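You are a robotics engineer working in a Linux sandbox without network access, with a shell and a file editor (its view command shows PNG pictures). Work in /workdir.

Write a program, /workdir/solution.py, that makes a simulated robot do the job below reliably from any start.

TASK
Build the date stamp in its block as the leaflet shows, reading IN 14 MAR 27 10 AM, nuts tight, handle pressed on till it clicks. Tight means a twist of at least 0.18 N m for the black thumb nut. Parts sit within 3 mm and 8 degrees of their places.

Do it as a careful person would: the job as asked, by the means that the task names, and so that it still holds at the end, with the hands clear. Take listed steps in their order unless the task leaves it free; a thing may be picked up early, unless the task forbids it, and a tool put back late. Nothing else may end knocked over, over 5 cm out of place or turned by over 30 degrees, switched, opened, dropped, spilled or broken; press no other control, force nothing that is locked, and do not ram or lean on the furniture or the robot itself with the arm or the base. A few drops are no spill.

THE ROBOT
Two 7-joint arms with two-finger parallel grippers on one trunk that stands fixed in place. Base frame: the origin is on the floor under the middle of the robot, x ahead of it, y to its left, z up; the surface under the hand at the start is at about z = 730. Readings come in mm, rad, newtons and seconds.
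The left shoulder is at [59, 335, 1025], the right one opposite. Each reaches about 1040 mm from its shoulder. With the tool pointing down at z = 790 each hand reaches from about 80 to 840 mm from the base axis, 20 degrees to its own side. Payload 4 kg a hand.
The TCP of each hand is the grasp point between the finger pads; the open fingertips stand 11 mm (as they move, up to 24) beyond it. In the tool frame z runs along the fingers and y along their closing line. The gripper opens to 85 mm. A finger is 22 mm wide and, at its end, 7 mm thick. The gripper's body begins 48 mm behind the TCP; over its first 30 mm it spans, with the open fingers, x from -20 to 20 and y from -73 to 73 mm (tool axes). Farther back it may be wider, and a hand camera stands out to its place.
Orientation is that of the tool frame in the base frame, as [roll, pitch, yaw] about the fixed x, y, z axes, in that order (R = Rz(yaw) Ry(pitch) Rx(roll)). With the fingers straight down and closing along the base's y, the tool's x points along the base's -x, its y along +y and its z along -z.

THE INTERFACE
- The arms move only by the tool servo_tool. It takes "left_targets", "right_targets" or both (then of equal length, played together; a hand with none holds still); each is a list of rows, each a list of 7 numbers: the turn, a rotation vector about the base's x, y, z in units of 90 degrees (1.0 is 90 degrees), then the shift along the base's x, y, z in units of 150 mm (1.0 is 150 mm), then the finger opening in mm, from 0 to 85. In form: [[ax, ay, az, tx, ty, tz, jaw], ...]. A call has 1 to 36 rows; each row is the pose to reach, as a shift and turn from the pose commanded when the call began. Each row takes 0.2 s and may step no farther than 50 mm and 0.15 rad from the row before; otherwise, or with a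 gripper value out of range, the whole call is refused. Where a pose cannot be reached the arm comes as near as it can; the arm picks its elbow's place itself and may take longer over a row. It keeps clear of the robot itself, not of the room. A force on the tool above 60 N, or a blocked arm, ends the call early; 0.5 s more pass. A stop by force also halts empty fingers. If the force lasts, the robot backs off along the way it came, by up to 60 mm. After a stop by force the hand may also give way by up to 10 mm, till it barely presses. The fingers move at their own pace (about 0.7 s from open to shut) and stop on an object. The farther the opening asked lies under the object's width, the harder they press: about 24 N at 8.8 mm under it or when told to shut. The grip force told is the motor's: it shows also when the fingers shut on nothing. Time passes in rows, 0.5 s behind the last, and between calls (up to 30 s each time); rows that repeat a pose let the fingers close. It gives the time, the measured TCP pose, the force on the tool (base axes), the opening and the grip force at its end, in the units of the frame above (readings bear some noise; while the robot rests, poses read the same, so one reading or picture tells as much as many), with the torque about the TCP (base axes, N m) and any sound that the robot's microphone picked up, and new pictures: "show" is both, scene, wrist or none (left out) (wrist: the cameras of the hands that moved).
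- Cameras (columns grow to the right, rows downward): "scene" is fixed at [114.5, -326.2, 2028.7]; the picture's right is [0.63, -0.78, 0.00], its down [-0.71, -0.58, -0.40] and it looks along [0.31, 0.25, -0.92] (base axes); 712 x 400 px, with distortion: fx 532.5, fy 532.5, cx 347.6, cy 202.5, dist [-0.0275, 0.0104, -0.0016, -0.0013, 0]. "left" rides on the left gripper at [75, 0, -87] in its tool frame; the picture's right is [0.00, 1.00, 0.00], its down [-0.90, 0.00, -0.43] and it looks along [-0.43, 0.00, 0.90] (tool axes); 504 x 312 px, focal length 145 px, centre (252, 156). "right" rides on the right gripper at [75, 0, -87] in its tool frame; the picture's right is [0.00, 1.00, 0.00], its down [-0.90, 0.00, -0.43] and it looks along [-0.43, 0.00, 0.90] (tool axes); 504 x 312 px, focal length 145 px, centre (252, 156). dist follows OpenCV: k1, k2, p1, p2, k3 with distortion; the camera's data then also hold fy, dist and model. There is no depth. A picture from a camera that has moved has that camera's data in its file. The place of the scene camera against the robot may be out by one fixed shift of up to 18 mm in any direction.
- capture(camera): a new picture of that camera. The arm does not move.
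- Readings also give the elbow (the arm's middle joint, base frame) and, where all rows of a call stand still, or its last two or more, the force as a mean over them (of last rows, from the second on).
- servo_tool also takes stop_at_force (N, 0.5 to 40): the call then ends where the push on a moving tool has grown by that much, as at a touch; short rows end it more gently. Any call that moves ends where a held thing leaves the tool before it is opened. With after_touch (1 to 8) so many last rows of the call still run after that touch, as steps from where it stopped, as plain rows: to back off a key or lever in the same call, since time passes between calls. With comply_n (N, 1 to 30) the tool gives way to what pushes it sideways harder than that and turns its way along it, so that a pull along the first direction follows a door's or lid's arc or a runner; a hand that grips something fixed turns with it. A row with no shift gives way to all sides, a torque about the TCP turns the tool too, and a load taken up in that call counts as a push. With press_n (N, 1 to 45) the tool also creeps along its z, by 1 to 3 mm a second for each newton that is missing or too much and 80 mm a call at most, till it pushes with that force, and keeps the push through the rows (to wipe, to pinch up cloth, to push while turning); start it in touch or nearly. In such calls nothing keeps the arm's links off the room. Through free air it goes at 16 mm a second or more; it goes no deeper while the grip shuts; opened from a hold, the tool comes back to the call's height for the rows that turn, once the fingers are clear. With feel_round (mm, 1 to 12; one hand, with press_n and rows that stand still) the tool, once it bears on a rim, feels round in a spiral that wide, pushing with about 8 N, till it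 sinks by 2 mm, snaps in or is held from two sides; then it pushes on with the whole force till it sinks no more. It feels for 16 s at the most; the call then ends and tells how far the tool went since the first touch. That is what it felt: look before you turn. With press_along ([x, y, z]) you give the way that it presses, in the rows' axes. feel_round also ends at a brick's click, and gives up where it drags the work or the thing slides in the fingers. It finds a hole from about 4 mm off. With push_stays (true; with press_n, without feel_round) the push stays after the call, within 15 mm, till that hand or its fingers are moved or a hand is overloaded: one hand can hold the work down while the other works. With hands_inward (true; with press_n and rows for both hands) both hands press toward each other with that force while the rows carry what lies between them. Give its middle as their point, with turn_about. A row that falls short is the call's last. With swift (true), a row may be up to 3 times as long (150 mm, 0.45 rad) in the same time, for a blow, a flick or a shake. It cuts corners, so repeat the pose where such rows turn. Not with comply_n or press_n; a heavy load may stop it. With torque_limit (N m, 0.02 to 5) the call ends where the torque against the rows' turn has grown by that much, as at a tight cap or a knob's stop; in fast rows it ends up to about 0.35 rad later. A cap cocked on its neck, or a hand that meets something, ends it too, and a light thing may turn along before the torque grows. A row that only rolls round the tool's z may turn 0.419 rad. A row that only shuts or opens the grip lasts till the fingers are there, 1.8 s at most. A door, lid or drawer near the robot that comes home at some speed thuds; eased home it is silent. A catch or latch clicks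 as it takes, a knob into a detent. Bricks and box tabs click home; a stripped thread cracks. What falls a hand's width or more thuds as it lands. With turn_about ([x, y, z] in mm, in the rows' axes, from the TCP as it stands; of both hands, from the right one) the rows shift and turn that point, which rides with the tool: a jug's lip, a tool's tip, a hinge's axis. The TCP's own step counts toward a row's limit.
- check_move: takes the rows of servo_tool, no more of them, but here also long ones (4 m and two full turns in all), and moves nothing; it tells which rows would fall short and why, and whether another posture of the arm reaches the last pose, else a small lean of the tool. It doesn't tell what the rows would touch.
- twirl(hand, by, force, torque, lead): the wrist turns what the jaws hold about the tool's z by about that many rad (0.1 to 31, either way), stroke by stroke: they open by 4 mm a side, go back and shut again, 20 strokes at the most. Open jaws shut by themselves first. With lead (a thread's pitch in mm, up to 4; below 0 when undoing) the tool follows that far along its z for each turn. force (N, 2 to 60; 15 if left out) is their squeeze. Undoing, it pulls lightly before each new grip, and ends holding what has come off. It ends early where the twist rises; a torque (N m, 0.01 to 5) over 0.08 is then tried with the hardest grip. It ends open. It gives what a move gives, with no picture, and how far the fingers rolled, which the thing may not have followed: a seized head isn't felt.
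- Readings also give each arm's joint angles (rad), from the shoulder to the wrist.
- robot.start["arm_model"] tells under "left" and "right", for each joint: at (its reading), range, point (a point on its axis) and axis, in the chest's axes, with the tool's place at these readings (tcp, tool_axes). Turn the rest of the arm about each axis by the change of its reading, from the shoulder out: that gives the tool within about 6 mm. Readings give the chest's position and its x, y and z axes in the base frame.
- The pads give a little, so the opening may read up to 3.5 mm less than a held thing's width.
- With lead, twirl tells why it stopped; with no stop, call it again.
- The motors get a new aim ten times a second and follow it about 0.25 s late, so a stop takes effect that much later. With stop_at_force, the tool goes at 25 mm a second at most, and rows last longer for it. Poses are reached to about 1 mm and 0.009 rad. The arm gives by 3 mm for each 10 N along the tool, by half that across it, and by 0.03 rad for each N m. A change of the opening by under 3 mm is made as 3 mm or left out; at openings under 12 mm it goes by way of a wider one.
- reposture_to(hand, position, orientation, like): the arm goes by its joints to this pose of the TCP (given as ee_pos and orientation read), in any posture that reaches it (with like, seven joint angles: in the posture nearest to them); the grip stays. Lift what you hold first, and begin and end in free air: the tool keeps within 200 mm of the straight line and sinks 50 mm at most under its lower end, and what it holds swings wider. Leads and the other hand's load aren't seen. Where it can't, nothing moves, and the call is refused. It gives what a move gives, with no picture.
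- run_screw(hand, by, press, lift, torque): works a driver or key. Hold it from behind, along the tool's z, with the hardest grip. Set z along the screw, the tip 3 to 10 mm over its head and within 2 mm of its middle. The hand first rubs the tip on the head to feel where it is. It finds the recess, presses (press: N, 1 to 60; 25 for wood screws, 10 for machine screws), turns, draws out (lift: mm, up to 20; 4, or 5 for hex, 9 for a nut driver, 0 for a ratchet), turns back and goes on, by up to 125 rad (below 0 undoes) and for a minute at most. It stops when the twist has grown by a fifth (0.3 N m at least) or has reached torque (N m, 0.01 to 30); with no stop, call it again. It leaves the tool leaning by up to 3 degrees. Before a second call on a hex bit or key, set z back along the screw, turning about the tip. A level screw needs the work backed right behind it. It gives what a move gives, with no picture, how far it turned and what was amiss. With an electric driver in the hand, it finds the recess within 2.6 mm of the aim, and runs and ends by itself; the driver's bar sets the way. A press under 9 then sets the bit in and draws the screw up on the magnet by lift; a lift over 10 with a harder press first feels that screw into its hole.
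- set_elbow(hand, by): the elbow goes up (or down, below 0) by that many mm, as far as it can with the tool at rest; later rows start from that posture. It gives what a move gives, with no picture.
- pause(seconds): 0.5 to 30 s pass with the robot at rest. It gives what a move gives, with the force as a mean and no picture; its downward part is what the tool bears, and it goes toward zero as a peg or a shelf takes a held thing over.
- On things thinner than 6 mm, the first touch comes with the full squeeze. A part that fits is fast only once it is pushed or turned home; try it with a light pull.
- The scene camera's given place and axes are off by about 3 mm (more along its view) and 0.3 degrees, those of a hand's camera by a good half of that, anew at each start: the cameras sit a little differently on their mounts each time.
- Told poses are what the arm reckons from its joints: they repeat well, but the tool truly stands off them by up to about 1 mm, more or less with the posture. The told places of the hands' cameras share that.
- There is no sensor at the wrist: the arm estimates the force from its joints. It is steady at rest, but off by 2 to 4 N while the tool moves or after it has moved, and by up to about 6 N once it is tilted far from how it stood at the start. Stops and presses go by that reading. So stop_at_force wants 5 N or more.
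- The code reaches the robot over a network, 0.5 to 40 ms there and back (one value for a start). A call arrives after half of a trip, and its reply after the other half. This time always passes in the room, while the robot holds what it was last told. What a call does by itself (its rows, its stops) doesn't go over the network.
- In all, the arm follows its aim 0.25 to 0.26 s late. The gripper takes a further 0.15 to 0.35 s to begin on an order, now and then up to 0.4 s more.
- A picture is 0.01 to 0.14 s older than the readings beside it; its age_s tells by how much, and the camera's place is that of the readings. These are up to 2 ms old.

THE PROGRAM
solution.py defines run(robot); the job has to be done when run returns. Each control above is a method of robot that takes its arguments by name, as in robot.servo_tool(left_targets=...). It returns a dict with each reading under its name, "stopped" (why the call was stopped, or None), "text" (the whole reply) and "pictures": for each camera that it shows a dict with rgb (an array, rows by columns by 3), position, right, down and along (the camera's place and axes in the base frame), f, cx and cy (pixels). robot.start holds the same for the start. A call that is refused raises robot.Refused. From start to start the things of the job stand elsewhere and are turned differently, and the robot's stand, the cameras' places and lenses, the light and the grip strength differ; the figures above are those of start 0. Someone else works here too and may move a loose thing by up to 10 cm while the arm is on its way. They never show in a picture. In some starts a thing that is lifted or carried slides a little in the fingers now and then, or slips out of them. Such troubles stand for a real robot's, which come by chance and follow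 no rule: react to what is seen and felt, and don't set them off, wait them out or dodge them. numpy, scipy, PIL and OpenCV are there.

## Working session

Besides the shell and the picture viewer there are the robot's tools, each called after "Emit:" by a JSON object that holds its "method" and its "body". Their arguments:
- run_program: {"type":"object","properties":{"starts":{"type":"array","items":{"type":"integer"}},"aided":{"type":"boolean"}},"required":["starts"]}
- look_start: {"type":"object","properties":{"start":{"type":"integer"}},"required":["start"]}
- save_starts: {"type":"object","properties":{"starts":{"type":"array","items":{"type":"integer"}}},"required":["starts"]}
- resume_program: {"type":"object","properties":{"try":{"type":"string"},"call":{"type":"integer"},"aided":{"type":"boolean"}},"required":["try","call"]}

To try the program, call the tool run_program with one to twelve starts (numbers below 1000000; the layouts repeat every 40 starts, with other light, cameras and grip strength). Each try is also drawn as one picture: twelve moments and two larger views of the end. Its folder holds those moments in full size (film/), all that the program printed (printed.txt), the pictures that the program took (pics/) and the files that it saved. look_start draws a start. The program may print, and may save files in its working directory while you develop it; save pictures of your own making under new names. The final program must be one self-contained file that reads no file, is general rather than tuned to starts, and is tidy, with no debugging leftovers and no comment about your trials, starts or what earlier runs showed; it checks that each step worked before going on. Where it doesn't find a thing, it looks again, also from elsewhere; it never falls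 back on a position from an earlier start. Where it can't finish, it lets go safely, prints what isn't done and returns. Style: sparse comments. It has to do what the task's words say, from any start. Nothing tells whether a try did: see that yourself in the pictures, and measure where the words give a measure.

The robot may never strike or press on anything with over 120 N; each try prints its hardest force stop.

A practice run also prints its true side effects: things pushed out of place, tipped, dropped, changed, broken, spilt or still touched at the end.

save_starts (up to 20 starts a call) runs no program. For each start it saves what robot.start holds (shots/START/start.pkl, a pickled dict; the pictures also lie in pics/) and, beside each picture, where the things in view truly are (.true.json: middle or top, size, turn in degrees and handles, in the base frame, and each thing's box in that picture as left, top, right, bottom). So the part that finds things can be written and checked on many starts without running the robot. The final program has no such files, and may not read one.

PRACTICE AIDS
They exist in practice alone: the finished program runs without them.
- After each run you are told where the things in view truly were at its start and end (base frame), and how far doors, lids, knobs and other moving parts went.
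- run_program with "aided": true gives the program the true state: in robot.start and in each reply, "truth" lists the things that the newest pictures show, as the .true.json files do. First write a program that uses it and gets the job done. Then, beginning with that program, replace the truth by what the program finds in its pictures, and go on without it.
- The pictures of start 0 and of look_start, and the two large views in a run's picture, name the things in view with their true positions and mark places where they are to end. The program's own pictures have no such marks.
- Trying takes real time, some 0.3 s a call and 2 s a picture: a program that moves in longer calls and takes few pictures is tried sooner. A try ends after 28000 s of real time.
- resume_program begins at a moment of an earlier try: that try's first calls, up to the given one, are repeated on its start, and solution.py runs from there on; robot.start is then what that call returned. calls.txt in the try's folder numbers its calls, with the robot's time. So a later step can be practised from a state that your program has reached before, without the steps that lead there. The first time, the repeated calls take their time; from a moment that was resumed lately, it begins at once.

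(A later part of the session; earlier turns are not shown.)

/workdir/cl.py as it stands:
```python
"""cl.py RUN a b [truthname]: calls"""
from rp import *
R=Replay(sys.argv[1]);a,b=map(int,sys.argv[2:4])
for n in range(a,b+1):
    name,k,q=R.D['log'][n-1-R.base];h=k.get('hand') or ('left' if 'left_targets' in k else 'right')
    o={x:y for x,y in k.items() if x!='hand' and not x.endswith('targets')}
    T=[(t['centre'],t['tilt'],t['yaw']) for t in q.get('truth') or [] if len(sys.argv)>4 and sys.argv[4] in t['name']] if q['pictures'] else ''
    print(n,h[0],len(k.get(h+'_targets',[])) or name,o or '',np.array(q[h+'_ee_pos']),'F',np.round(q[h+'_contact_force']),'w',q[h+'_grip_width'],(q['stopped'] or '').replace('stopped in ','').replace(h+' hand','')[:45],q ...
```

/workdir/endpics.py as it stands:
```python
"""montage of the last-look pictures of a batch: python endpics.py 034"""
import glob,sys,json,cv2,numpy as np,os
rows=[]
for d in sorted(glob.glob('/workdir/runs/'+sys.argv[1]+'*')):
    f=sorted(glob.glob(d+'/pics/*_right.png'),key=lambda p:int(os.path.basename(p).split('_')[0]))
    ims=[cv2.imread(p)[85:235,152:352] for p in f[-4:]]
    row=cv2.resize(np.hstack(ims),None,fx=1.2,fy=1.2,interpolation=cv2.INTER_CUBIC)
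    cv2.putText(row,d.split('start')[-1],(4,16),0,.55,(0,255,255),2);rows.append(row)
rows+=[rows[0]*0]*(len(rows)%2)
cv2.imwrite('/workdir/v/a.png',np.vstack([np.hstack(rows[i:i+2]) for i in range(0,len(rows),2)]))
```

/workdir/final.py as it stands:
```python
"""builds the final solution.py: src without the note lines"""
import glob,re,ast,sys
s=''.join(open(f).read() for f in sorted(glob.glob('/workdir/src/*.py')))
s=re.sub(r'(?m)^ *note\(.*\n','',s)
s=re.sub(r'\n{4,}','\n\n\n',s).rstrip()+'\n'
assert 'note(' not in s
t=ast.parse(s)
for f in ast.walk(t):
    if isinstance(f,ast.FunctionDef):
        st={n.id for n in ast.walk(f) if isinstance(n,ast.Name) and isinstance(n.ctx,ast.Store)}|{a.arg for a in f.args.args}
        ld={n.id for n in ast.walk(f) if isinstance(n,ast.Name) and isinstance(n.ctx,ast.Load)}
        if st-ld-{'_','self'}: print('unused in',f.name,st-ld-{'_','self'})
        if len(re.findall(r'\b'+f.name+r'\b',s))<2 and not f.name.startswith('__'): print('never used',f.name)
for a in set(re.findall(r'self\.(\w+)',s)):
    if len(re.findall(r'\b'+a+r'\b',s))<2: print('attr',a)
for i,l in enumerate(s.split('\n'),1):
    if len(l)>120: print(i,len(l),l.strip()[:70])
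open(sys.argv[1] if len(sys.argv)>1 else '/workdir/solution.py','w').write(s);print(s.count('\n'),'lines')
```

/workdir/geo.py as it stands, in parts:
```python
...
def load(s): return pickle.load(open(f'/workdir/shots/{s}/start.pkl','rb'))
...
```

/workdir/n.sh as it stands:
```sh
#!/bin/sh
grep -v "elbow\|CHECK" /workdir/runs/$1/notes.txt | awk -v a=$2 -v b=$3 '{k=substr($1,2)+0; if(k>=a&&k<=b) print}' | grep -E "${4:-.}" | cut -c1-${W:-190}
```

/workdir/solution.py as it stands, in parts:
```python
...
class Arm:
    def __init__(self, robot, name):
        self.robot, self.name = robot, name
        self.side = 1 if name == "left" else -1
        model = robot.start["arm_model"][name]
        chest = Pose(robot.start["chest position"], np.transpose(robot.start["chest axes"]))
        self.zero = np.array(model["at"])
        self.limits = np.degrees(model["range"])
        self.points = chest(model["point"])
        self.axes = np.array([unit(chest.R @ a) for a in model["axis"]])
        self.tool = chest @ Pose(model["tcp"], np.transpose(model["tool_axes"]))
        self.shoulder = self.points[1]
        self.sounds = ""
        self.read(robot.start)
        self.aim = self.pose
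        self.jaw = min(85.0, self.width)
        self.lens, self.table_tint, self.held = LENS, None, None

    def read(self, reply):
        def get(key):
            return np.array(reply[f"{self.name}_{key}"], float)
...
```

View /workdir/v/a.png

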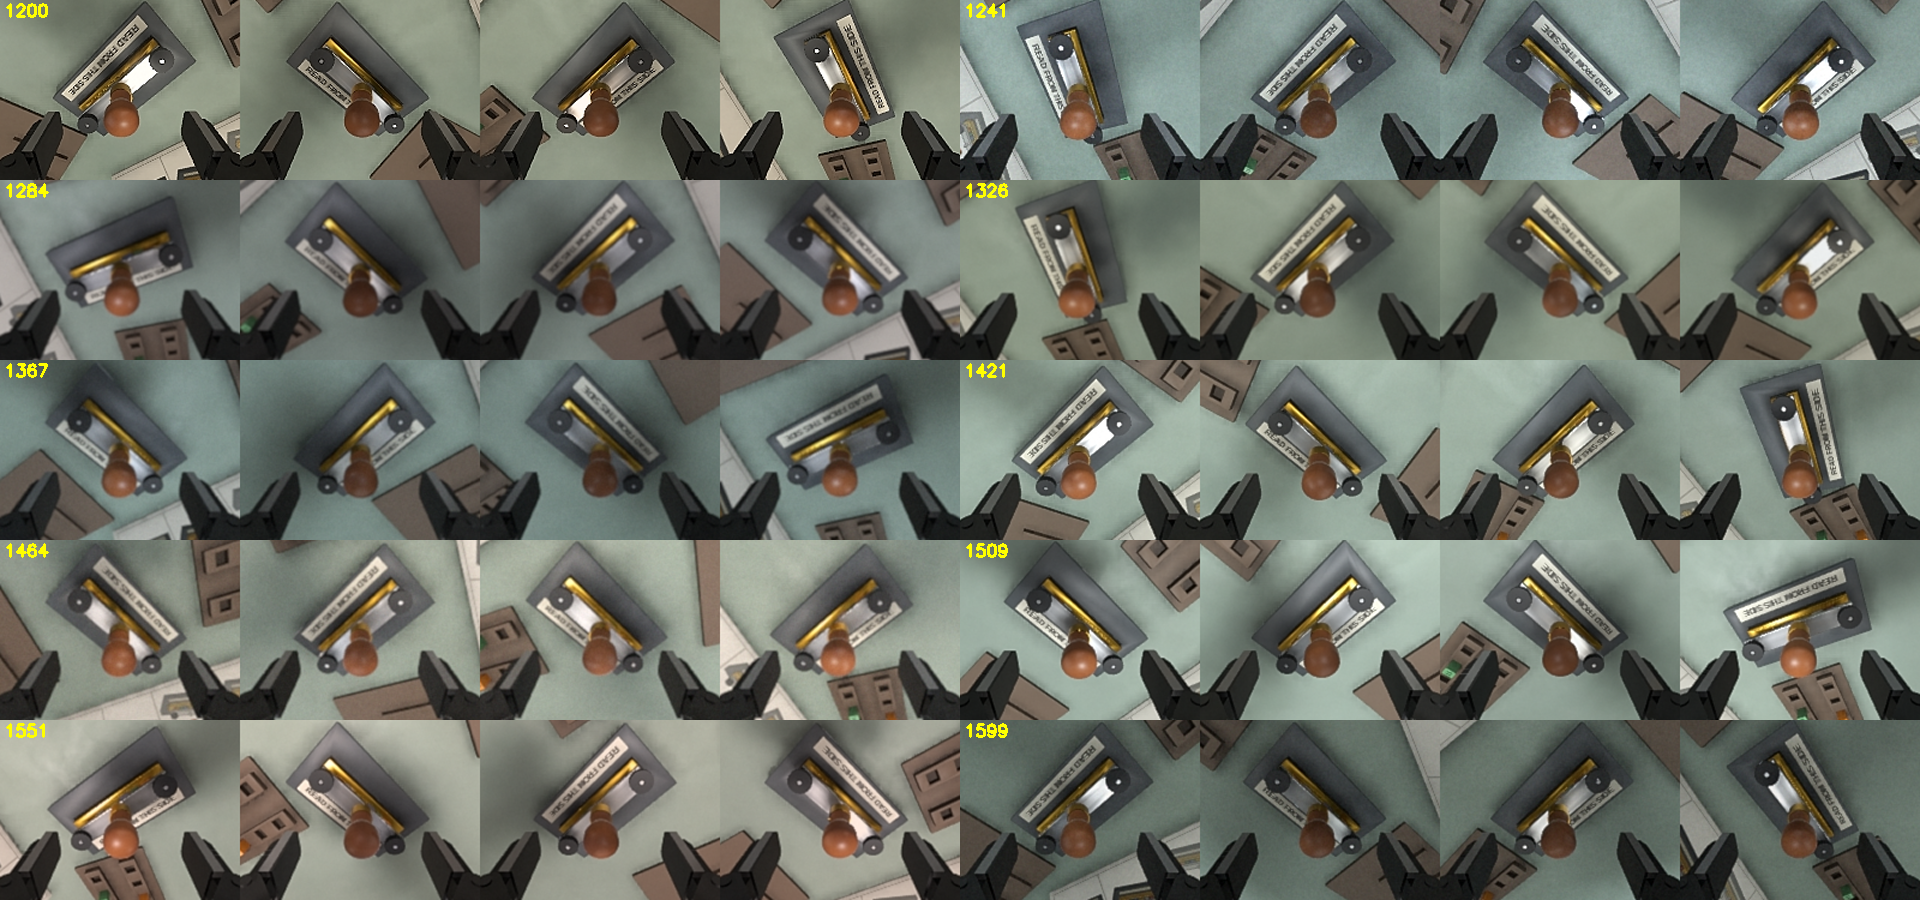

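```bash
cd /workdir && W=170 ./n.sh 034_start1367 34 75 | head -14; python cl.py 034_start1367 40 47 | cut -c1-200; echo; W=170 ./n.sh 034_start1367 140 175 | head; python cl.py 034_start1367 152 158 "red type slug"| cut -c1-220; echo; W=170 ./n.sh 034_start1551 30 75 | head -8
```

```text
#34 missing
#34 Done: a look at the table.
#45 Trying again: the right arm did not arrive (fell short).
#59 examined right block<639.3 -23.9 740.0|0.0 0.0 11.4> s0.59L -> block<639.0 -24.0 740.0|-0.0 -0.0 11.4> s0.46L
#62 dragged right block<615.1 -22.1 740.0|-0.0 -0.0 11.4> s0.46L [-45.0 1.4 0.0]
40 r set_elbow {'by': 46.5933765690404} [639.5 -23.8 802.8] F [ 1.  1. -0.] w 85.3   
41 r 5  [639.3 -24.3 797.2] F [ 1.  1. -0.] w 85.3   
42 r 1 {'show': 'wrist'} [639.2 -24.  797.2] F [ 1.  1. -0.] w 85.3   []
43 r 3  [638.8 -23.8 797.2] F [-0.  0.  1.] w 85.3   
44 r set_elbow {'by': 59.62007961928134} [636.4 -28.8 791.4] F [ 0.  1. -1.] w 85.3   
45 r 3  [642.3 -19.7 802.8] F [ 1.  1. -0.] w 85.3   
46 r 1  [641.9 -19.3 802.5] F [ 0.  1. -0.] w 85.3   
47 r 1  [641.1 -18.8 827.2] F [ 0. -0. -1.] w 85.3   

#140 confirm head <-0.3 -0.3 0.4|-0.9 0.5 0.1> 0.78 True 0 0.00
#140 head <-0.4 -0.1 0.0|-0.0 0.0 -0.0> 0.76
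#140 Done: the head.
#149 examined left red slug<755.3 218.4 738.5|71.6 65.5 65.5> s0.74L -> red slug<755.2 218.4 738.9|71.7 65.4 65.4> s0.73L
#157 Trying again: the fingers met something beside the red slug.
#169 examined left red slug<755.2 218.4 738.9|71.7 65.4 65.4> s0.73L -> red slug<755.2 218.3 738.9|71.8 65.2 65.2> s0.77L
152 l 2  [760.6 217.6 781.8] F [0. 0. 0.] w 85.3   
153 l 1 {'show': 'wrist'} [759.4 217.7 780. ] F [ 0.  1. -2.] w 85.3   [([755.0, 218.0, 738.0], 90, 85.0)]
154 l 1  [759.5 217.8 780.1] F [ 1.  1. -2.] w 18.3   
155 l 1  [759.5 217.8 780.1] F [ 0.  1. -2.] w 18.3   
156 l 7 {'stop_at_force': 6} [760.2 217.5 764.3] F [-0.  1.  0.] w 18.3 row 7 (): the force on the tool changed by as  
157 l 2 {'stop_at_force': 6} [760.5 217.6 764.3] F [-2.  0.  5.] w 18.3   
158 l 1  [760.3 217.8 764.2] F [0. 2. 0.] w 26.5   

#38 missing
#38 Done: a look at the table.
#50 examined right block<649.1 -121.9 740.0|-0.0 0.0 -165.9> s0.55L -> block<593.5 -106.9 740.0|0.0 0.0 -165.8> s0.46L
#70 examined right block<593.9 -106.4 740.0|0.0 0.0 -165.9> s0.48L -> block<593.5 -106.7 740.0|0.0 0.0 -165.6> s0.52L
#70 Done: the block.
```

```bash
cd /workdir && python final.py && cp solution.py final_v1.py && grep -n "#" solution.py | cut -c1-140; grep -n -i "truth\|open(\|pickle\|debug\|note\b" solution.py; python -m pyflakes solution.py 2>&1 | head; python -c "import ast;ast.parse(open('solution.py').read())"; grep -n "print(" solution.py
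```

```text
never used run
1747 lines
103:# ---------------------------------------------------------------- models of the things
215:# Origins lie in the middle of the main body; z is up in the finished stamp, -y is the label side.
276:# ---------------------------------------------------------------- pictures
278:# Ranges of log(red / green), log(blue / green) and log brightness, all against the table's colour.
435:# ---------------------------------------------------------------- finding things
676:# Strokes as x y pairs, in tenths of the letter height.
747:# ---------------------------------------------------------------- arms
973:# ---------------------------------------------------------------- grasps and places
1163:# ---------------------------------------------------------------- looking, taking and putting down
1506:# ---------------------------------------------------------------- the job
python3.13: No module named pyflakes
1528:                print(f"Trying again: {trouble}.")
1744:            print(f"Done: {name}.")
1746:        print(f"Gave up ({trouble}). Not done: {', '.join(steps)}.")
```

Emit:
{"method": "run_program", "body": {"starts": [2003,2048,2093,2137,2183,2228,2270,2313,2355,2398]}}

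```text
start 2003: the program ran to its end; ended at 1715 s after 833 calls; force stops 0; side effects: none; picture: runs/035_start2003/film.png
truly, at the start (base frame, mm): setting block middle [669.0, -119.0, 740.0], turned 6.0 degrees; stamp head middle [679.0, -455.0, 767.0], turned -159.0 degrees; red type slug middle [563.0, 150.0, 738.0], turned 90.0 degrees; white type slug middle [666.0, 186.0, 753.0], turned 2.0 degrees; yellow type slug middle [558.0, 31.0, 738.0], turned -94.0 degrees; blue type slug middle [753.0, 32.0, 738.0], turned -108.0 degrees; green type slug middle [556.0, 119.0, 736.0], turned 42.0 degrees; orange type slug middle [744.0, 214.0, 737.0], turned 40.0 degrees; clamp bar middle [577.0, -319.0, 748.0], turned 55.0 degrees; black thumb nut middle [720.0, -260.0, 736.0], turned -59.0 degrees; black thumb nut middle [756.0, -359.0, 741.0], turned -74.0 degrees; stamp handle middle [565.0, -445.0, 750.0], turned -108.0 degrees; yellow type slug middle [625.0, 162.0, 753.0], turned -90.0 degrees; orange type slug middle [625.0, 90.0, 753.0], turned -90.0 degrees; white type slug middle [689.0, 126.0, 753.0], turned -90.0 degrees; type case middle [657.0, 90.0, 739.0], turned -90.0 degrees
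truly, at the end (base frame, mm): setting block middle [669.0, -119.0, 740.0], turned 6.0 degrees; stamp head middle [669.0, -119.0, 769.0], turned 6.0 degrees; red type slug middle [625.0, -124.0, 759.0], turned 5.0 degrees; white type slug middle [641.0, -122.0, 759.0], turned 6.0 degrees; yellow type slug middle [661.0, -120.0, 759.0], turned 6.0 degrees; blue type slug middle [681.0, -118.0, 759.0], turned 6.0 degrees; green type slug middle [696.0, -116.0, 759.0], turned 6.0 degrees; orange type slug middle [712.0, -114.0, 759.0], turned 6.0 degrees; clamp bar middle [669.0, -120.0, 784.0], turned 6.0 degrees; black thumb nut middle [608.0, -126.0, 788.0], turned -75.0 degrees; black thumb nut middle [730.0, -113.0, 788.0], turned -23.0 degrees; stamp handle middle [669.0, -120.0, 817.0], turned -25.0 degrees; yellow t-shirt middle [630.0, 495.0, 762.0], its own corners (two of the hem, then the upper outer ends) [[551.0, 490.0, 731.0], [623.0, 499.0, 731.0], [679.0, 396.0, 731.0], [575.0, 571.0, 731.0]], the middle of its top edge [713.0, 472.0, 735.0], 21% lying open; stamp board middle [656.0, -383.0, 738.0], turned -90.0 degrees
Done: a look at the table.
Done: the block.
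Done: the head.
Done: the slug IN.
Done: the slug 14.
Done: the slug MAR.
Done: the slug 27.
Done: the slug 10.
Done: the slug AM.
Done: the clamp bar.
Done: the left nut.
Done: the right nut.
Done: tightening the left nut.
Done: tightening the right nut.
Done: the handle.
Done: a check of the finished stamp.

start 2048: the program ran to its end; ended at 1542 s after 722 calls; force stops 0; side effects: none; picture: runs/035_start2048/film.png
truly, at the start (base frame, mm): setting block middle [630.0, -64.0, 740.0], turned 180.0 degrees; stamp head middle [702.0, -358.0, 763.0], turned 165.0 degrees; red type slug middle [707.0, 163.0, 738.0], turned 85.0 degrees; white type slug middle [544.0, 288.0, 753.0], turned -137.0 degrees; yellow type slug middle [683.0, 59.0, 738.0], turned 32.0 degrees; blue type slug middle [544.0, 170.0, 753.0], turned 20.0 degrees; green type slug middle [546.0, 205.0, 753.0], turned -13.0 degrees; orange type slug middle [639.0, 118.0, 753.0], turned -90.0 degrees; clamp bar middle [539.0, -234.0, 748.0], turned -97.0 degrees; black thumb nut middle [509.0, -260.0, 744.0], turned -80.0 degrees; black thumb nut middle [673.0, -159.0, 740.0], turned 33.0 degrees; stamp handle middle [568.0, -355.0, 753.0], turned 138.0 degrees; orange type slug middle [575.0, 190.0, 753.0], turned -90.0 degrees; yellow type slug middle [575.0, 262.0, 753.0], turned -90.0 degrees; stamp board middle [601.0, -276.0, 738.0], turned -83.0 degrees; type case middle [607.0, 190.0, 739.0], turned -90.0 degrees
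truly, at the end (base frame, mm): setting block middle [630.0, -64.0, 740.0], turned 180.0 degrees; stamp head middle [631.0, -64.0, 769.0], turned 179.0 degrees; red type slug middle [675.0, -65.0, 759.0], turned 179.0 degrees; white type slug middle [660.0, -65.0, 759.0], turned 180.0 degrees; yellow type slug middle [639.0, -65.0, 759.0], turned 179.0 degrees; blue type slug middle [620.0, -65.0, 759.0], turned 179.0 degrees; green type slug middle [603.0, -64.0, 759.0], turned 179.0 degrees; orange type slug middle [587.0, -64.0, 759.0], turned 179.0 degrees; clamp bar middle [631.0, -64.0, 784.0], turned 0.0 degrees; black thumb nut middle [570.0, -64.0, 788.0], turned 39.0 degrees; black thumb nut middle [692.0, -65.0, 788.0], turned 175.0 degrees; stamp handle middle [631.0, -64.0, 817.0], turned -62.0 degrees; yellow t-shirt middle [580.0, 595.0, 762.0], its own corners (two of the hem, then the upper outer ends) [[501.0, 590.0, 731.0], [573.0, 599.0, 731.0], [629.0, 496.0, 731.0], [525.0, 671.0, 731.0]], the middle of its top edge [663.0, 572.0, 735.0], 21% lying open; yellow type slug middle [575.0, 262.0, 753.0], turned -90.0 degrees; stamp board middle [601.0, -276.0, 738.0], turned -83.0 degrees; orange type slug middle [575.0, 190.0, 753.0], turned -90.0 degrees
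Done: a look at the table.
Done: the block.
Done: the head.
Done: the slug IN.
Done: the slug 14.
Done: the slug MAR.
Done: the slug 27.
Done: the slug 10.
Done: the slug AM.
Done: the clamp bar.
Done: the left nut.
Done: the right nut.
Done: tightening the left nut.
Done: tightening the right nut.
Done: the handle.
Done: a check of the finished stamp.

start 2093: the program ran to its end; ended at 1848 s after 902 calls; force stops 0; side effects: none; picture: runs/035_start2093/film.png
truly, at the start (base frame, mm): setting block middle [625.0, 30.0, 740.0], turned 165.0 degrees; stamp head middle [553.0, -141.0, 763.0], turned 163.0 degrees; red type slug middle [637.0, 114.0, 736.0], turned 125.0 degrees; white type slug middle [730.0, 107.0, 738.0], turned 8.0 degrees; yellow type slug middle [582.0, 124.0, 738.0], turned 130.0 degrees; blue type slug middle [736.0, 365.0, 738.0], turned 166.0 degrees; green type slug middle [658.0, 331.0, 753.0], turned 101.0 degrees; orange type slug middle [562.0, 218.0, 738.0], turned -91.0 degrees; clamp bar middle [708.0, -220.0, 756.0], turned -89.0 degrees; black thumb nut middle [718.0, -319.0, 744.0], turned -4.0 degrees; black thumb nut middle [560.0, -329.0, 741.0], turned -63.0 degrees; stamp handle middle [649.0, -237.0, 754.0], turned -168.0 degrees; stamp board middle [643.0, -221.0, 738.0], turned -89.0 degrees; yellow type slug middle [625.0, 312.0, 753.0], turned -90.0 degrees; orange type slug middle [625.0, 240.0, 753.0], turned -90.0 degrees; type case middle [657.0, 240.0, 739.0], turned -90.0 degrees
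truly, at the end (base frame, mm): setting block middle [613.0, 30.0, 740.0], turned 166.0 degrees; stamp head middle [613.0, 29.0, 769.0], turned 166.0 degrees; red type slug middle [656.0, 18.0, 759.0], turned 165.0 degrees; white type slug middle [640.0, 22.0, 759.0], turned 165.0 degrees; yellow type slug middle [621.0, 27.0, 759.0], turned 166.0 degrees; blue type slug middle [601.0, 32.0, 759.0], turned 166.0 degrees; green type slug middle [586.0, 36.0, 759.0], turned 166.0 degrees; orange type slug middle [570.0, 40.0, 759.0], turned 166.0 degrees; clamp bar middle [613.0, 29.0, 784.0], turned -15.0 degrees; black thumb nut middle [672.0, 14.0, 788.0], turned 139.0 degrees; black thumb nut middle [554.0, 44.0, 788.0], turned 52.0 degrees; stamp handle middle [613.0, 29.0, 817.0], turned 117.0 degrees; yellow t-shirt middle [630.0, 645.0, 762.0], its own corners (two of the hem, then the upper outer ends) [[551.0, 640.0, 731.0], [623.0, 649.0, 731.0], [679.0, 546.0, 731.0], [575.0, 721.0, 731.0]], the middle of its top edge [713.0, 622.0, 735.0], 21% lying open; yellow type slug middle [625.0, 312.0, 753.0], turned -90.0 degrees; orange type slug middle [625.0, 240.0, 753.0], turned -90.0 degrees; white type slug middle [689.0, 276.0, 753.0], turned -90.0 degrees
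Done: a look at the table.
Done: the block.
Done: the head.
Done: the slug IN.
Done: the slug 14.
Done: the slug MAR.
Done: the slug 27.
Done: the slug 10.
Trying again: the orange slug slipped out of the fingers.
Trying again: the orange slug slipped out of the fingers.
Done: the slug AM.
Done: the clamp bar.
Done: the left nut.
Done: the right nut.
Done: tightening the left nut.
Done: tightening the right nut.
Done: the handle.
Done: a check of the finished stamp.

start 2137: the program ran to its end; ended at 1728 s after 812 calls; force stops 0; side effects: none; picture: runs/035_start2137/film.png
truly, at the start (base frame, mm): setting block middle [646.0, -107.0, 740.0], turned 0.0 degrees; stamp head middle [588.0, -360.0, 766.0], turned -7.0 degrees; red type slug middle [660.0, 235.0, 753.0], turned 176.0 degrees; white type slug middle [667.0, 72.0, 753.0], turned -176.0 degrees; yellow type slug middle [750.0, 177.0, 738.0], turned -93.0 degrees; blue type slug middle [563.0, 51.0, 738.0], turned 117.0 degrees; green type slug middle [702.0, 260.0, 745.0], turned -103.0 degrees; orange type slug middle [721.0, 88.0, 753.0], turned -55.0 degrees; clamp bar middle [582.0, -257.0, 750.0], turned 149.0 degrees; black thumb nut middle [673.0, -213.0, 740.0], turned 46.0 degrees; black thumb nut middle [663.0, -426.0, 741.0], turned 50.0 degrees; stamp handle middle [605.0, -424.0, 749.0], turned -46.0 degrees; orange type slug middle [625.0, 140.0, 753.0], turned -90.0 degrees; yellow type slug middle [625.0, 212.0, 753.0], turned -90.0 degrees; type case middle [657.0, 140.0, 739.0], turned -90.0 degrees; white type slug middle [689.0, 176.0, 753.0], turned -90.0 degrees
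truly, at the end (base frame, mm): setting block middle [646.0, -107.0, 740.0], turned 0.0 degrees; stamp head middle [646.0, -107.0, 769.0], turned 0.0 degrees; red type slug middle [601.0, -107.0, 759.0], turned 0.0 degrees; orange type slug middle [689.0, -107.0, 759.0], turned 0.0 degrees; clamp bar middle [646.0, -107.0, 784.0], turned -1.0 degrees; black thumb nut middle [585.0, -107.0, 788.0], turned 28.0 degrees; black thumb nut middle [707.0, -108.0, 788.0], turned -4.0 degrees; stamp handle middle [646.0, -107.0, 817.0], turned 175.0 degrees; yellow t-shirt middle [630.0, 544.0, 762.0], its own corners (two of the hem, then the upper outer ends) [[551.0, 540.0, 731.0], [623.0, 549.0, 731.0], [679.0, 446.0, 731.0], [575.0, 621.0, 731.0]], the middle of its top edge [714.0, 522.0, 735.0], 21% lying open; stamp board middle [657.0, -320.0, 738.0], turned -90.0 degrees; yellow type slug middle [625.0, 212.0, 753.0], turned -90.0 degrees
Done: a look at the table.
Done: the block.
Done: the head.
Done: the slug IN.
Done: the slug 14.
Done: the slug MAR.
Done: the slug 27.
Done: the slug 10.
Done: the slug AM.
Done: the clamp bar.
Done: the left nut.
Done: the right nut.
Done: tightening the left nut.
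Done: tightening the right nut.
Trying again: the handle is not where it was seen.
Done: the handle.
Done: a check of the finished stamp.

start 2183: the program ran to its end; ended at 1839 s after 895 calls; force stops 0; side effects: none; picture: runs/035_start2183/film.png
truly, at the start (base frame, mm): setting block middle [607.0, -42.0, 740.0], turned 1.0 degrees; stamp head middle [622.0, -317.0, 771.0], turned -98.0 degrees; red type slug middle [607.0, 171.0, 753.0], turned 46.0 degrees; white type slug middle [545.0, 228.0, 753.0], turned 163.0 degrees; yellow type slug middle [639.0, 140.0, 753.0], turned -90.0 degrees; blue type slug middle [528.0, 108.0, 738.0], turned 156.0 degrees; green type slug middle [656.0, 271.0, 738.0], turned 1.0 degrees; orange type slug middle [639.0, 68.0, 753.0], turned -90.0 degrees; clamp bar middle [681.0, -326.0, 756.0], turned -98.0 degrees; black thumb nut middle [518.0, -215.0, 736.0], turned 149.0 degrees; black thumb nut middle [567.0, -430.0, 736.0], turned 44.0 degrees; stamp handle middle [530.0, -351.0, 754.0], turned 48.0 degrees; yellow type slug middle [575.0, 212.0, 753.0], turned -90.0 degrees; orange type slug middle [575.0, 140.0, 753.0], turned -90.0 degrees; white type slug middle [639.0, 176.0, 753.0], turned -90.0 degrees; stamp board middle [617.0, -316.0, 738.0], turned -98.0 degrees
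truly, at the end (base frame, mm): setting block middle [607.0, -42.0, 740.0], turned 1.0 degrees; stamp head middle [607.0, -42.0, 769.0], turned 1.0 degrees; orange type slug middle [651.0, -41.0, 759.0], turned 1.0 degrees; clamp bar middle [608.0, -42.0, 784.0], turned -179.0 degrees; black thumb nut middle [668.0, -41.0, 788.0], turned 68.0 degrees; black thumb nut middle [546.0, -43.0, 788.0], turned 26.0 degrees; stamp handle middle [608.0, -42.0, 817.0], turned -151.0 degrees; yellow t-shirt middle [580.0, 545.0, 762.0], its own corners (two of the hem, then the upper outer ends) [[501.0, 540.0, 731.0], [573.0, 549.0, 731.0], [629.0, 446.0, 731.0], [525.0, 621.0, 731.0]], the middle of its top edge [663.0, 522.0, 735.0], 21% lying open; stamp board middle [617.0, -316.0, 738.0], turned -98.0 degrees; yellow type slug middle [575.0, 212.0, 753.0], turned -90.0 degrees; orange type slug middle [575.0, 140.0, 753.0], turned -90.0 degrees
Done: a look at the table.
Done: the block.
Done: the head.
Trying again: the red slug slipped out of the fingers.
Trying again: the red slug slipped out of the fingers.
Done: the slug IN.
Done: the slug 14.
Done: the slug MAR.
Done: the slug 27.
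Trying again: the green slug slipped out of the fingers.
Trying again: the green slug slipped out of the fingers.
Done: the slug 10.
Done: the slug AM.
Done: the clamp bar.
Done: the left nut.
Done: the right nut.
Done: tightening the left nut.
Done: tightening the right nut.
Done: the handle.
Done: a check of the finished stamp.

start 2228: the program ran to its end; ended at 1789 s after 842 calls; force stops 0; side effects: none; picture: runs/035_start2228/film.png
truly, at the start (base frame, mm): setting block middle [577.0, -188.0, 740.0], turned 159.0 degrees; stamp head middle [544.0, -355.0, 766.0], turned -20.0 degrees; red type slug middle [515.0, 138.0, 738.0], turned 88.0 degrees; white type slug middle [601.0, -51.0, 753.0], turned 42.0 degrees; yellow type slug middle [639.0, 40.0, 753.0], turned -90.0 degrees; blue type slug middle [632.0, 163.0, 738.0], turned 4.0 degrees; green type slug middle [707.0, 40.0, 738.0], turned -75.0 degrees; orange type slug middle [644.0, -89.0, 737.0], turned 156.0 degrees; clamp bar middle [715.0, -380.0, 744.0], turned 90.0 degrees; black thumb nut middle [583.0, -314.0, 741.0], turned 20.0 degrees; black thumb nut middle [667.0, -526.0, 741.0], turned -108.0 degrees; stamp handle middle [618.0, -528.0, 748.0], turned -55.0 degrees; yellow type slug middle [575.0, 112.0, 753.0], turned -90.0 degrees; orange type slug middle [575.0, 40.0, 753.0], turned -90.0 degrees; white type slug middle [639.0, 76.0, 753.0], turned -90.0 degrees; type case middle [607.0, 40.0, 739.0], turned -90.0 degrees
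truly, at the end (base frame, mm): setting block middle [577.0, -188.0, 740.0], turned 159.0 degrees; stamp head middle [577.0, -188.0, 769.0], turned 159.0 degrees; red type slug middle [619.0, -204.0, 759.0], turned 159.0 degrees; white type slug middle [604.0, -198.0, 759.0], turned 159.0 degrees; clamp bar middle [577.0, -187.0, 784.0], turned -21.0 degrees; black thumb nut middle [634.0, -209.0, 788.0], turned -176.0 degrees; black thumb nut middle [520.0, -166.0, 788.0], turned -28.0 degrees; stamp handle middle [577.0, -187.0, 817.0], turned -97.0 degrees; yellow t-shirt middle [580.0, 444.0, 762.0], its own corners (two of the hem, then the upper outer ends) [[501.0, 440.0, 731.0], [573.0, 449.0, 731.0], [629.0, 346.0, 731.0], [525.0, 521.0, 731.0]], the middle of its top edge [664.0, 422.0, 735.0], 21% lying open; stamp board middle [607.0, -420.0, 738.0], turned -90.0 degrees
Done: a look at the table.
Done: the block.
Done: the head.
Done: the slug IN.
Done: the slug 14.
Done: the slug MAR.
Trying again: the blue slug slipped out of the fingers.
Done: the slug 27.
Done: the slug 10.
Trying again: the orange slug slipped out of the fingers.
Done: the slug AM.
Done: the clamp bar.
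Done: the left nut.
Done: the right nut.
Done: tightening the left nut.
Done: tightening the right nut.
Done: the handle.
Done: a check of the finished stamp.

start 2270: the program ran to its end; ended at 1719 s after 825 calls; force stops 0; side effects: none; picture: runs/035_start2270/film.png
truly, at the start (base frame, mm): setting block middle [625.0, -34.0, 740.0], turned -88.0 degrees; stamp head middle [568.0, -280.0, 768.0], turned 38.0 degrees; red type slug middle [539.0, 320.0, 736.0], turned -111.0 degrees; white type slug middle [597.0, 191.0, 753.0], turned 176.0 degrees; yellow type slug middle [632.0, 192.0, 753.0], turned -89.0 degrees; blue type slug middle [693.0, 123.0, 738.0], turned -108.0 degrees; green type slug middle [602.0, 316.0, 736.0], turned 31.0 degrees; orange type slug middle [666.0, 76.0, 737.0], turned 139.0 degrees; clamp bar middle [644.0, -153.0, 740.0], turned 2.0 degrees; black thumb nut middle [709.0, -239.0, 740.0], turned -99.0 degrees; black thumb nut middle [541.0, -192.0, 744.0], turned -69.0 degrees; stamp handle middle [681.0, -337.0, 754.0], turned 153.0 degrees; yellow type slug middle [567.0, 263.0, 753.0], turned -89.0 degrees; orange type slug middle [568.0, 191.0, 753.0], turned -89.0 degrees; white type slug middle [632.0, 228.0, 753.0], turned -89.0 degrees; type case middle [600.0, 191.0, 739.0], turned -89.0 degrees
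truly, at the end (base frame, mm): setting block middle [625.0, -34.0, 740.0], turned -88.0 degrees; stamp head middle [625.0, -34.0, 769.0], turned -88.0 degrees; red type slug middle [623.0, 10.0, 759.0], turned -88.0 degrees; white type slug middle [624.0, -6.0, 759.0], turned -88.0 degrees; orange type slug middle [626.0, -78.0, 759.0], turned -88.0 degrees; clamp bar middle [624.0, -34.0, 784.0], turned -89.0 degrees; black thumb nut middle [626.0, -95.0, 788.0], turned 136.0 degrees; black thumb nut middle [623.0, 27.0, 788.0], turned 162.0 degrees; stamp handle middle [624.0, -34.0, 817.0], turned 84.0 degrees; yellow t-shirt middle [580.0, 594.0, 762.0], its own corners (two of the hem, then the upper outer ends) [[501.0, 590.0, 731.0], [573.0, 599.0, 731.0], [629.0, 496.0, 731.0], [525.0, 671.0, 731.0]], the middle of its top edge [664.0, 572.0, 735.0], 21% lying open; yellow type slug middle [567.0, 263.0, 753.0], turned -89.0 degrees; stamp board middle [607.0, -270.0, 738.0], turned -90.0 degrees; orange type slug middle [568.0, 191.0, 753.0], turned -89.0 degrees; white type slug middle [631.0, 228.0, 753.0], turned -89.0 degrees; type case middle [600.0, 191.0, 739.0], turned -89.0 degrees
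Done: a look at the table.
Done: the block.
Done: the head.
Done: the slug IN.
Done: the slug 14.
Done: the slug MAR.
Done: the slug 27.
Done: the slug 10.
Done: the slug AM.
Done: the clamp bar.
Done: the left nut.
Done: the right nut.
Done: tightening the left nut.
Done: tightening the right nut.
Done: the handle.
Done: a check of the finished stamp.

start 2313: the program ran to its end; ended at 1625 s after 769 calls; force stops 0; side effects: none; picture: runs/035_start2313/film.png
truly, at the start (base frame, mm): setting block middle [636.0, -84.0, 740.0], turned -117.0 degrees; stamp head middle [651.0, -230.0, 763.0], turned 174.0 degrees; red type slug middle [708.0, 135.0, 736.0], turned -54.0 degrees; white type slug middle [605.0, 122.0, 753.0], turned -7.0 degrees; yellow type slug middle [503.0, 189.0, 738.0], turned -103.0 degrees; blue type slug middle [532.0, 248.0, 745.0], turned -6.0 degrees; green type slug middle [639.0, 212.0, 753.0], turned -90.0 degrees; orange type slug middle [643.0, 278.0, 737.0], turned -174.0 degrees; clamp bar middle [714.0, -394.0, 744.0], turned 88.0 degrees; black thumb nut middle [530.0, -232.0, 744.0], turned -65.0 degrees; black thumb nut middle [571.0, -323.0, 744.0], turned -95.0 degrees; stamp handle middle [536.0, -376.0, 753.0], turned 7.0 degrees; stamp board middle [607.0, -320.0, 738.0], turned -90.0 degrees; orange type slug middle [575.0, 140.0, 753.0], turned -90.0 degrees; yellow type slug middle [575.0, 212.0, 753.0], turned -90.0 degrees; type case middle [607.0, 140.0, 739.0], turned -90.0 degrees
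truly, at the end (base frame, mm): setting block middle [636.0, -84.0, 740.0], turned -117.0 degrees; stamp head middle [636.0, -84.0, 769.0], turned -117.0 degrees; red type slug middle [656.0, -44.0, 759.0], turned -118.0 degrees; orange type slug middle [616.0, -123.0, 759.0], turned -117.0 degrees; clamp bar middle [636.0, -84.0, 784.0], turned -117.0 degrees; black thumb nut middle [664.0, -30.0, 788.0], turned 141.0 degrees; black thumb nut middle [608.0, -138.0, 788.0], turned 75.0 degrees; stamp handle middle [636.0, -84.0, 817.0], turned -178.0 degrees; yellow t-shirt middle [580.0, 545.0, 762.0], its own corners (two of the hem, then the upper outer ends) [[501.0, 540.0, 731.0], [573.0, 549.0, 731.0], [629.0, 446.0, 731.0], [525.0, 621.0, 731.0]], the middle of its top edge [663.0, 522.0, 735.0], 21% lying open; stamp board middle [607.0, -320.0, 738.0], turned -90.0 degrees; yellow type slug middle [575.0, 212.0, 753.0], turned -90.0 degrees; orange type slug middle [575.0, 140.0, 753.0], turned -90.0 degrees; white type slug middle [639.0, 176.0, 753.0], turned -90.0 degrees
Done: a look at the table.
Done: the block.
Done: the head.
Done: the slug IN.
Done: the slug 14.
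Done: the slug MAR.
Done: the slug 27.
Done: the slug 10.
Done: the slug AM.
Trying again: the grip on the clamp bar reads 18 mm.
Trying again: the grip on the clamp bar reads 16 mm.
Done: the clamp bar.
Done: the left nut.
Done: the right nut.
Done: tightening the left nut.
Done: tightening the right nut.
Done: the handle.
Done: a check of the finished stamp.

start 2355: the program ran to its end; ended at 1475 s after 695 calls; force stops 0; side effects: none; picture: runs/035_start2355/film.png
truly, at the start (base frame, mm): setting block middle [661.0, -87.0, 740.0], turned 16.0 degrees; stamp head middle [563.0, -254.0, 759.0], turned -90.0 degrees; red type slug middle [625.0, 104.0, 753.0], turned -90.0 degrees; white type slug middle [587.0, 250.0, 745.0], turned -61.0 degrees; yellow type slug middle [593.0, 128.0, 753.0], turned 11.0 degrees; blue type slug middle [656.0, 130.0, 753.0], turned -164.0 degrees; green type slug middle [689.0, 212.0, 753.0], turned -90.0 degrees; orange type slug middle [659.0, 64.0, 753.0], turned 9.0 degrees; clamp bar middle [760.0, -354.0, 754.0], turned 176.0 degrees; black thumb nut middle [667.0, -230.0, 744.0], turned 52.0 degrees; black thumb nut middle [674.0, -413.0, 744.0], turned -138.0 degrees; stamp handle middle [574.0, -424.0, 751.0], turned -52.0 degrees; stamp board middle [665.0, -318.0, 738.0], turned -93.0 degrees; orange type slug middle [625.0, 140.0, 753.0], turned -90.0 degrees; yellow type slug middle [625.0, 212.0, 753.0], turned -90.0 degrees; type case middle [657.0, 140.0, 739.0], turned -90.0 degrees
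truly, at the end (base frame, mm): setting block middle [661.0, -87.0, 740.0], turned 16.0 degrees; stamp head middle [661.0, -87.0, 769.0], turned 15.0 degrees; red type slug middle [618.0, -99.0, 759.0], turned 15.0 degrees; white type slug middle [633.0, -95.0, 759.0], turned 15.0 degrees; green type slug middle [687.0, -80.0, 759.0], turned 15.0 degrees; orange type slug middle [703.0, -75.0, 759.0], turned 15.0 degrees; clamp bar middle [660.0, -87.0, 784.0], turned -165.0 degrees; black thumb nut middle [602.0, -103.0, 788.0], turned 8.0 degrees; black thumb nut middle [719.0, -71.0, 788.0], turned 150.0 degrees; stamp handle middle [660.0, -87.0, 817.0], turned -16.0 degrees; yellow t-shirt middle [630.0, 545.0, 762.0], its own corners (two of the hem, then the upper outer ends) [[551.0, 540.0, 731.0], [623.0, 549.0, 731.0], [679.0, 446.0, 731.0], [575.0, 621.0, 731.0]], the middle of its top edge [713.0, 522.0, 735.0], 21% lying open; stamp board middle [665.0, -318.0, 738.0], turned -93.0 degrees; yellow type slug middle [624.0, 212.0, 753.0], turned -90.0 degrees
Done: a look at the table.
Done: the block.
Done: the head.
Done: the slug IN.
Done: the slug 14.
Done: the slug MAR.
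Done: the slug 27.
Done: the slug 10.
Done: the slug AM.
Done: the clamp bar.
Done: the left nut.
Done: the right nut.
Done: tightening the left nut.
Done: tightening the right nut.
Done: the handle.
Done: a check of the finished stamp.

start 2398: the program ran to its end; ended at 1558 s after 736 calls; force stops 0; side effects: none; picture: runs/035_start2398/film.png
truly, at the start (base frame, mm): setting block middle [663.0, -183.0, 740.0], turned 39.0 degrees; stamp head middle [712.0, -420.0, 771.0], turned -90.0 degrees; red type slug middle [712.0, 139.0, 753.0], turned -28.0 degrees; white type slug middle [611.0, 1.0, 738.0], turned -84.0 degrees; yellow type slug middle [712.0, -54.0, 753.0], turned 43.0 degrees; blue type slug middle [699.0, 74.0, 753.0], turned 160.0 degrees; green type slug middle [747.0, 177.0, 738.0], turned -174.0 degrees; orange type slug middle [792.0, -55.0, 737.0], turned 59.0 degrees; clamp bar middle [810.0, -484.0, 751.0], turned -52.0 degrees; black thumb nut middle [623.0, -464.0, 744.0], turned -161.0 degrees; black thumb nut middle [744.0, -321.0, 744.0], turned 2.0 degrees; stamp handle middle [657.0, -535.0, 751.0], turned -105.0 degrees; orange type slug middle [675.0, 40.0, 753.0], turned -90.0 degrees; yellow type slug middle [675.0, 112.0, 753.0], turned -90.0 degrees; stamp board middle [707.0, -420.0, 738.0], turned -90.0 degrees; type case middle [707.0, 40.0, 739.0], turned -90.0 degrees
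truly, at the end (base frame, mm): setting block middle [663.0, -183.0, 740.0], turned 39.0 degrees; stamp head middle [662.0, -183.0, 769.0], turned 38.0 degrees; yellow type slug middle [656.0, -188.0, 759.0], turned 38.0 degrees; blue type slug middle [671.0, -175.0, 759.0], turned 38.0 degrees; green type slug middle [684.0, -165.0, 759.0], turned 38.0 degrees; orange type slug middle [697.0, -155.0, 759.0], turned 38.0 degrees; clamp bar middle [663.0, -183.0, 784.0], turned 38.0 degrees; black thumb nut middle [710.0, -145.0, 788.0], turned -152.0 degrees; black thumb nut middle [615.0, -220.0, 788.0], turned 3.0 degrees; stamp handle middle [663.0, -183.0, 817.0], turned 27.0 degrees; stamp board middle [707.0, -420.0, 738.0], turned -90.0 degrees
Done: a look at the table.
Done: the block.
Done: the head.
Done: the slug IN.
Done: the slug 14.
Done: the slug MAR.
Done: the slug 27.
Done: the slug 10.
Done: the slug AM.
Done: the clamp bar.
Done: the left nut.
Done: the right nut.
Done: tightening the left nut.
Done: tightening the right nut.
Done: the handle.
Done: a check of the finished stamp.
```

```bash
cd /workdir && cmp solution.py final_v1.py && cmp solution.py runs/035_start2003/solution.py && echo same
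cat > dates.py <<'EOF'
"""the row of slugs before the bar goes on, rectified in the block's true frame (label side at the bottom)"""
import glob,sys,json,cv2,numpy as np,os
H={2003:(669,-119,6),2048:(631,-64,180),2093:(613,29,166),2137:(646,-107,0),2183:(607,-42,1),2228:(577,-188,159),2270:(625,-34,-88),2313:(636,-84,-117),2355:(661,-87,16),2398:(662,-183,39)}
out=[]
a,b=np.meshgrid(np.arange(-75,75,1/6),np.arange(22,-52,-1/6))
for s,(x,y,yaw) in H.items():
    c,sn=np.cos(np.radians(yaw)),np.sin(np.radians(yaw));best=(-1,None,None)
    def world(a,b,z): return np.dstack([x+c*a-sn*b,y+sn*a+c*b,0*a+z])
    for p in glob.glob('runs/035_start%d/pics/*_right.png'%s):
        j=json.load(open(p[:-3]+'json'));j=j.get('camera',j) if isinstance(j.get('camera'),dict) else j
        P=np.array(j['position']);R=np.array([j['right'],j['down'],j['along']]).T
        if np.hypot(P[0]-x,P[1]-y)>130 or P[2]>930: continue
        im=cv2.imread(p)
        def rect(w):
            l=(w-P)@R;uv=(l[...,:2]/np.maximum(l[...,2:],5)*j['f']+[j['cx']-.5,j['cy']-.5]).astype(np.float32)
            return cv2.remap(im,uv,None,cv2.INTER_CUBIC)
        t=rect(world(np.array([[-44.9,11.6,27.7,43.9]]*2),np.array([[6.]*4,[-6.]*4]),774)).astype(float).mean(0)+1
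        ok=t[0,2]>1.4*t[0,1] and t[1,0]>1.2*t[1,2] and t[2,1]>1.2*t[2,2] and t[3,2]>1.25*t[3,1] and t[3,1]>1.4*t[3,0] and t[3,2]>90
        side=-(-sn*(P[0]-x)+c*(P[1]-y))
        n=int(os.path.basename(p).split('_')[0])
        if ok and side>20 and n>best[0]: best=(n,rect(world(a,b,774)),p)
    im=best[1] if best[1] is not None else np.zeros((*a.shape,3),np.uint8)
    cv2.putText(im,'%d pic %d'%(s,best[0]),(4,22),0,.7,(0,255,255),2);out.append(im)
cv2.imwrite('v/dates.png',cv2.resize(np.vstack([np.hstack(out[i:i+2]) for i in range(0,10,2)]),None,fx=.75,fy=.75,interpolation=cv2.INTER_AREA))
EOF
cat $(ls runs/035_start2003/pics/*_right.json | head -1) | head -c 500; echo; python dates.py; python endpics.py 035
```

```text
same
{"position": [419.8, -223.6, 1098.5], "right": [-0.0028, 1.0, -0.0014], "down": [0.9028, 0.0031, 0.4301], "along": [0.4301, -0.0001, -0.9028], "f": 145.2, "cx": 252.0, "cy": 156.0, "age_s": 0.05}
```

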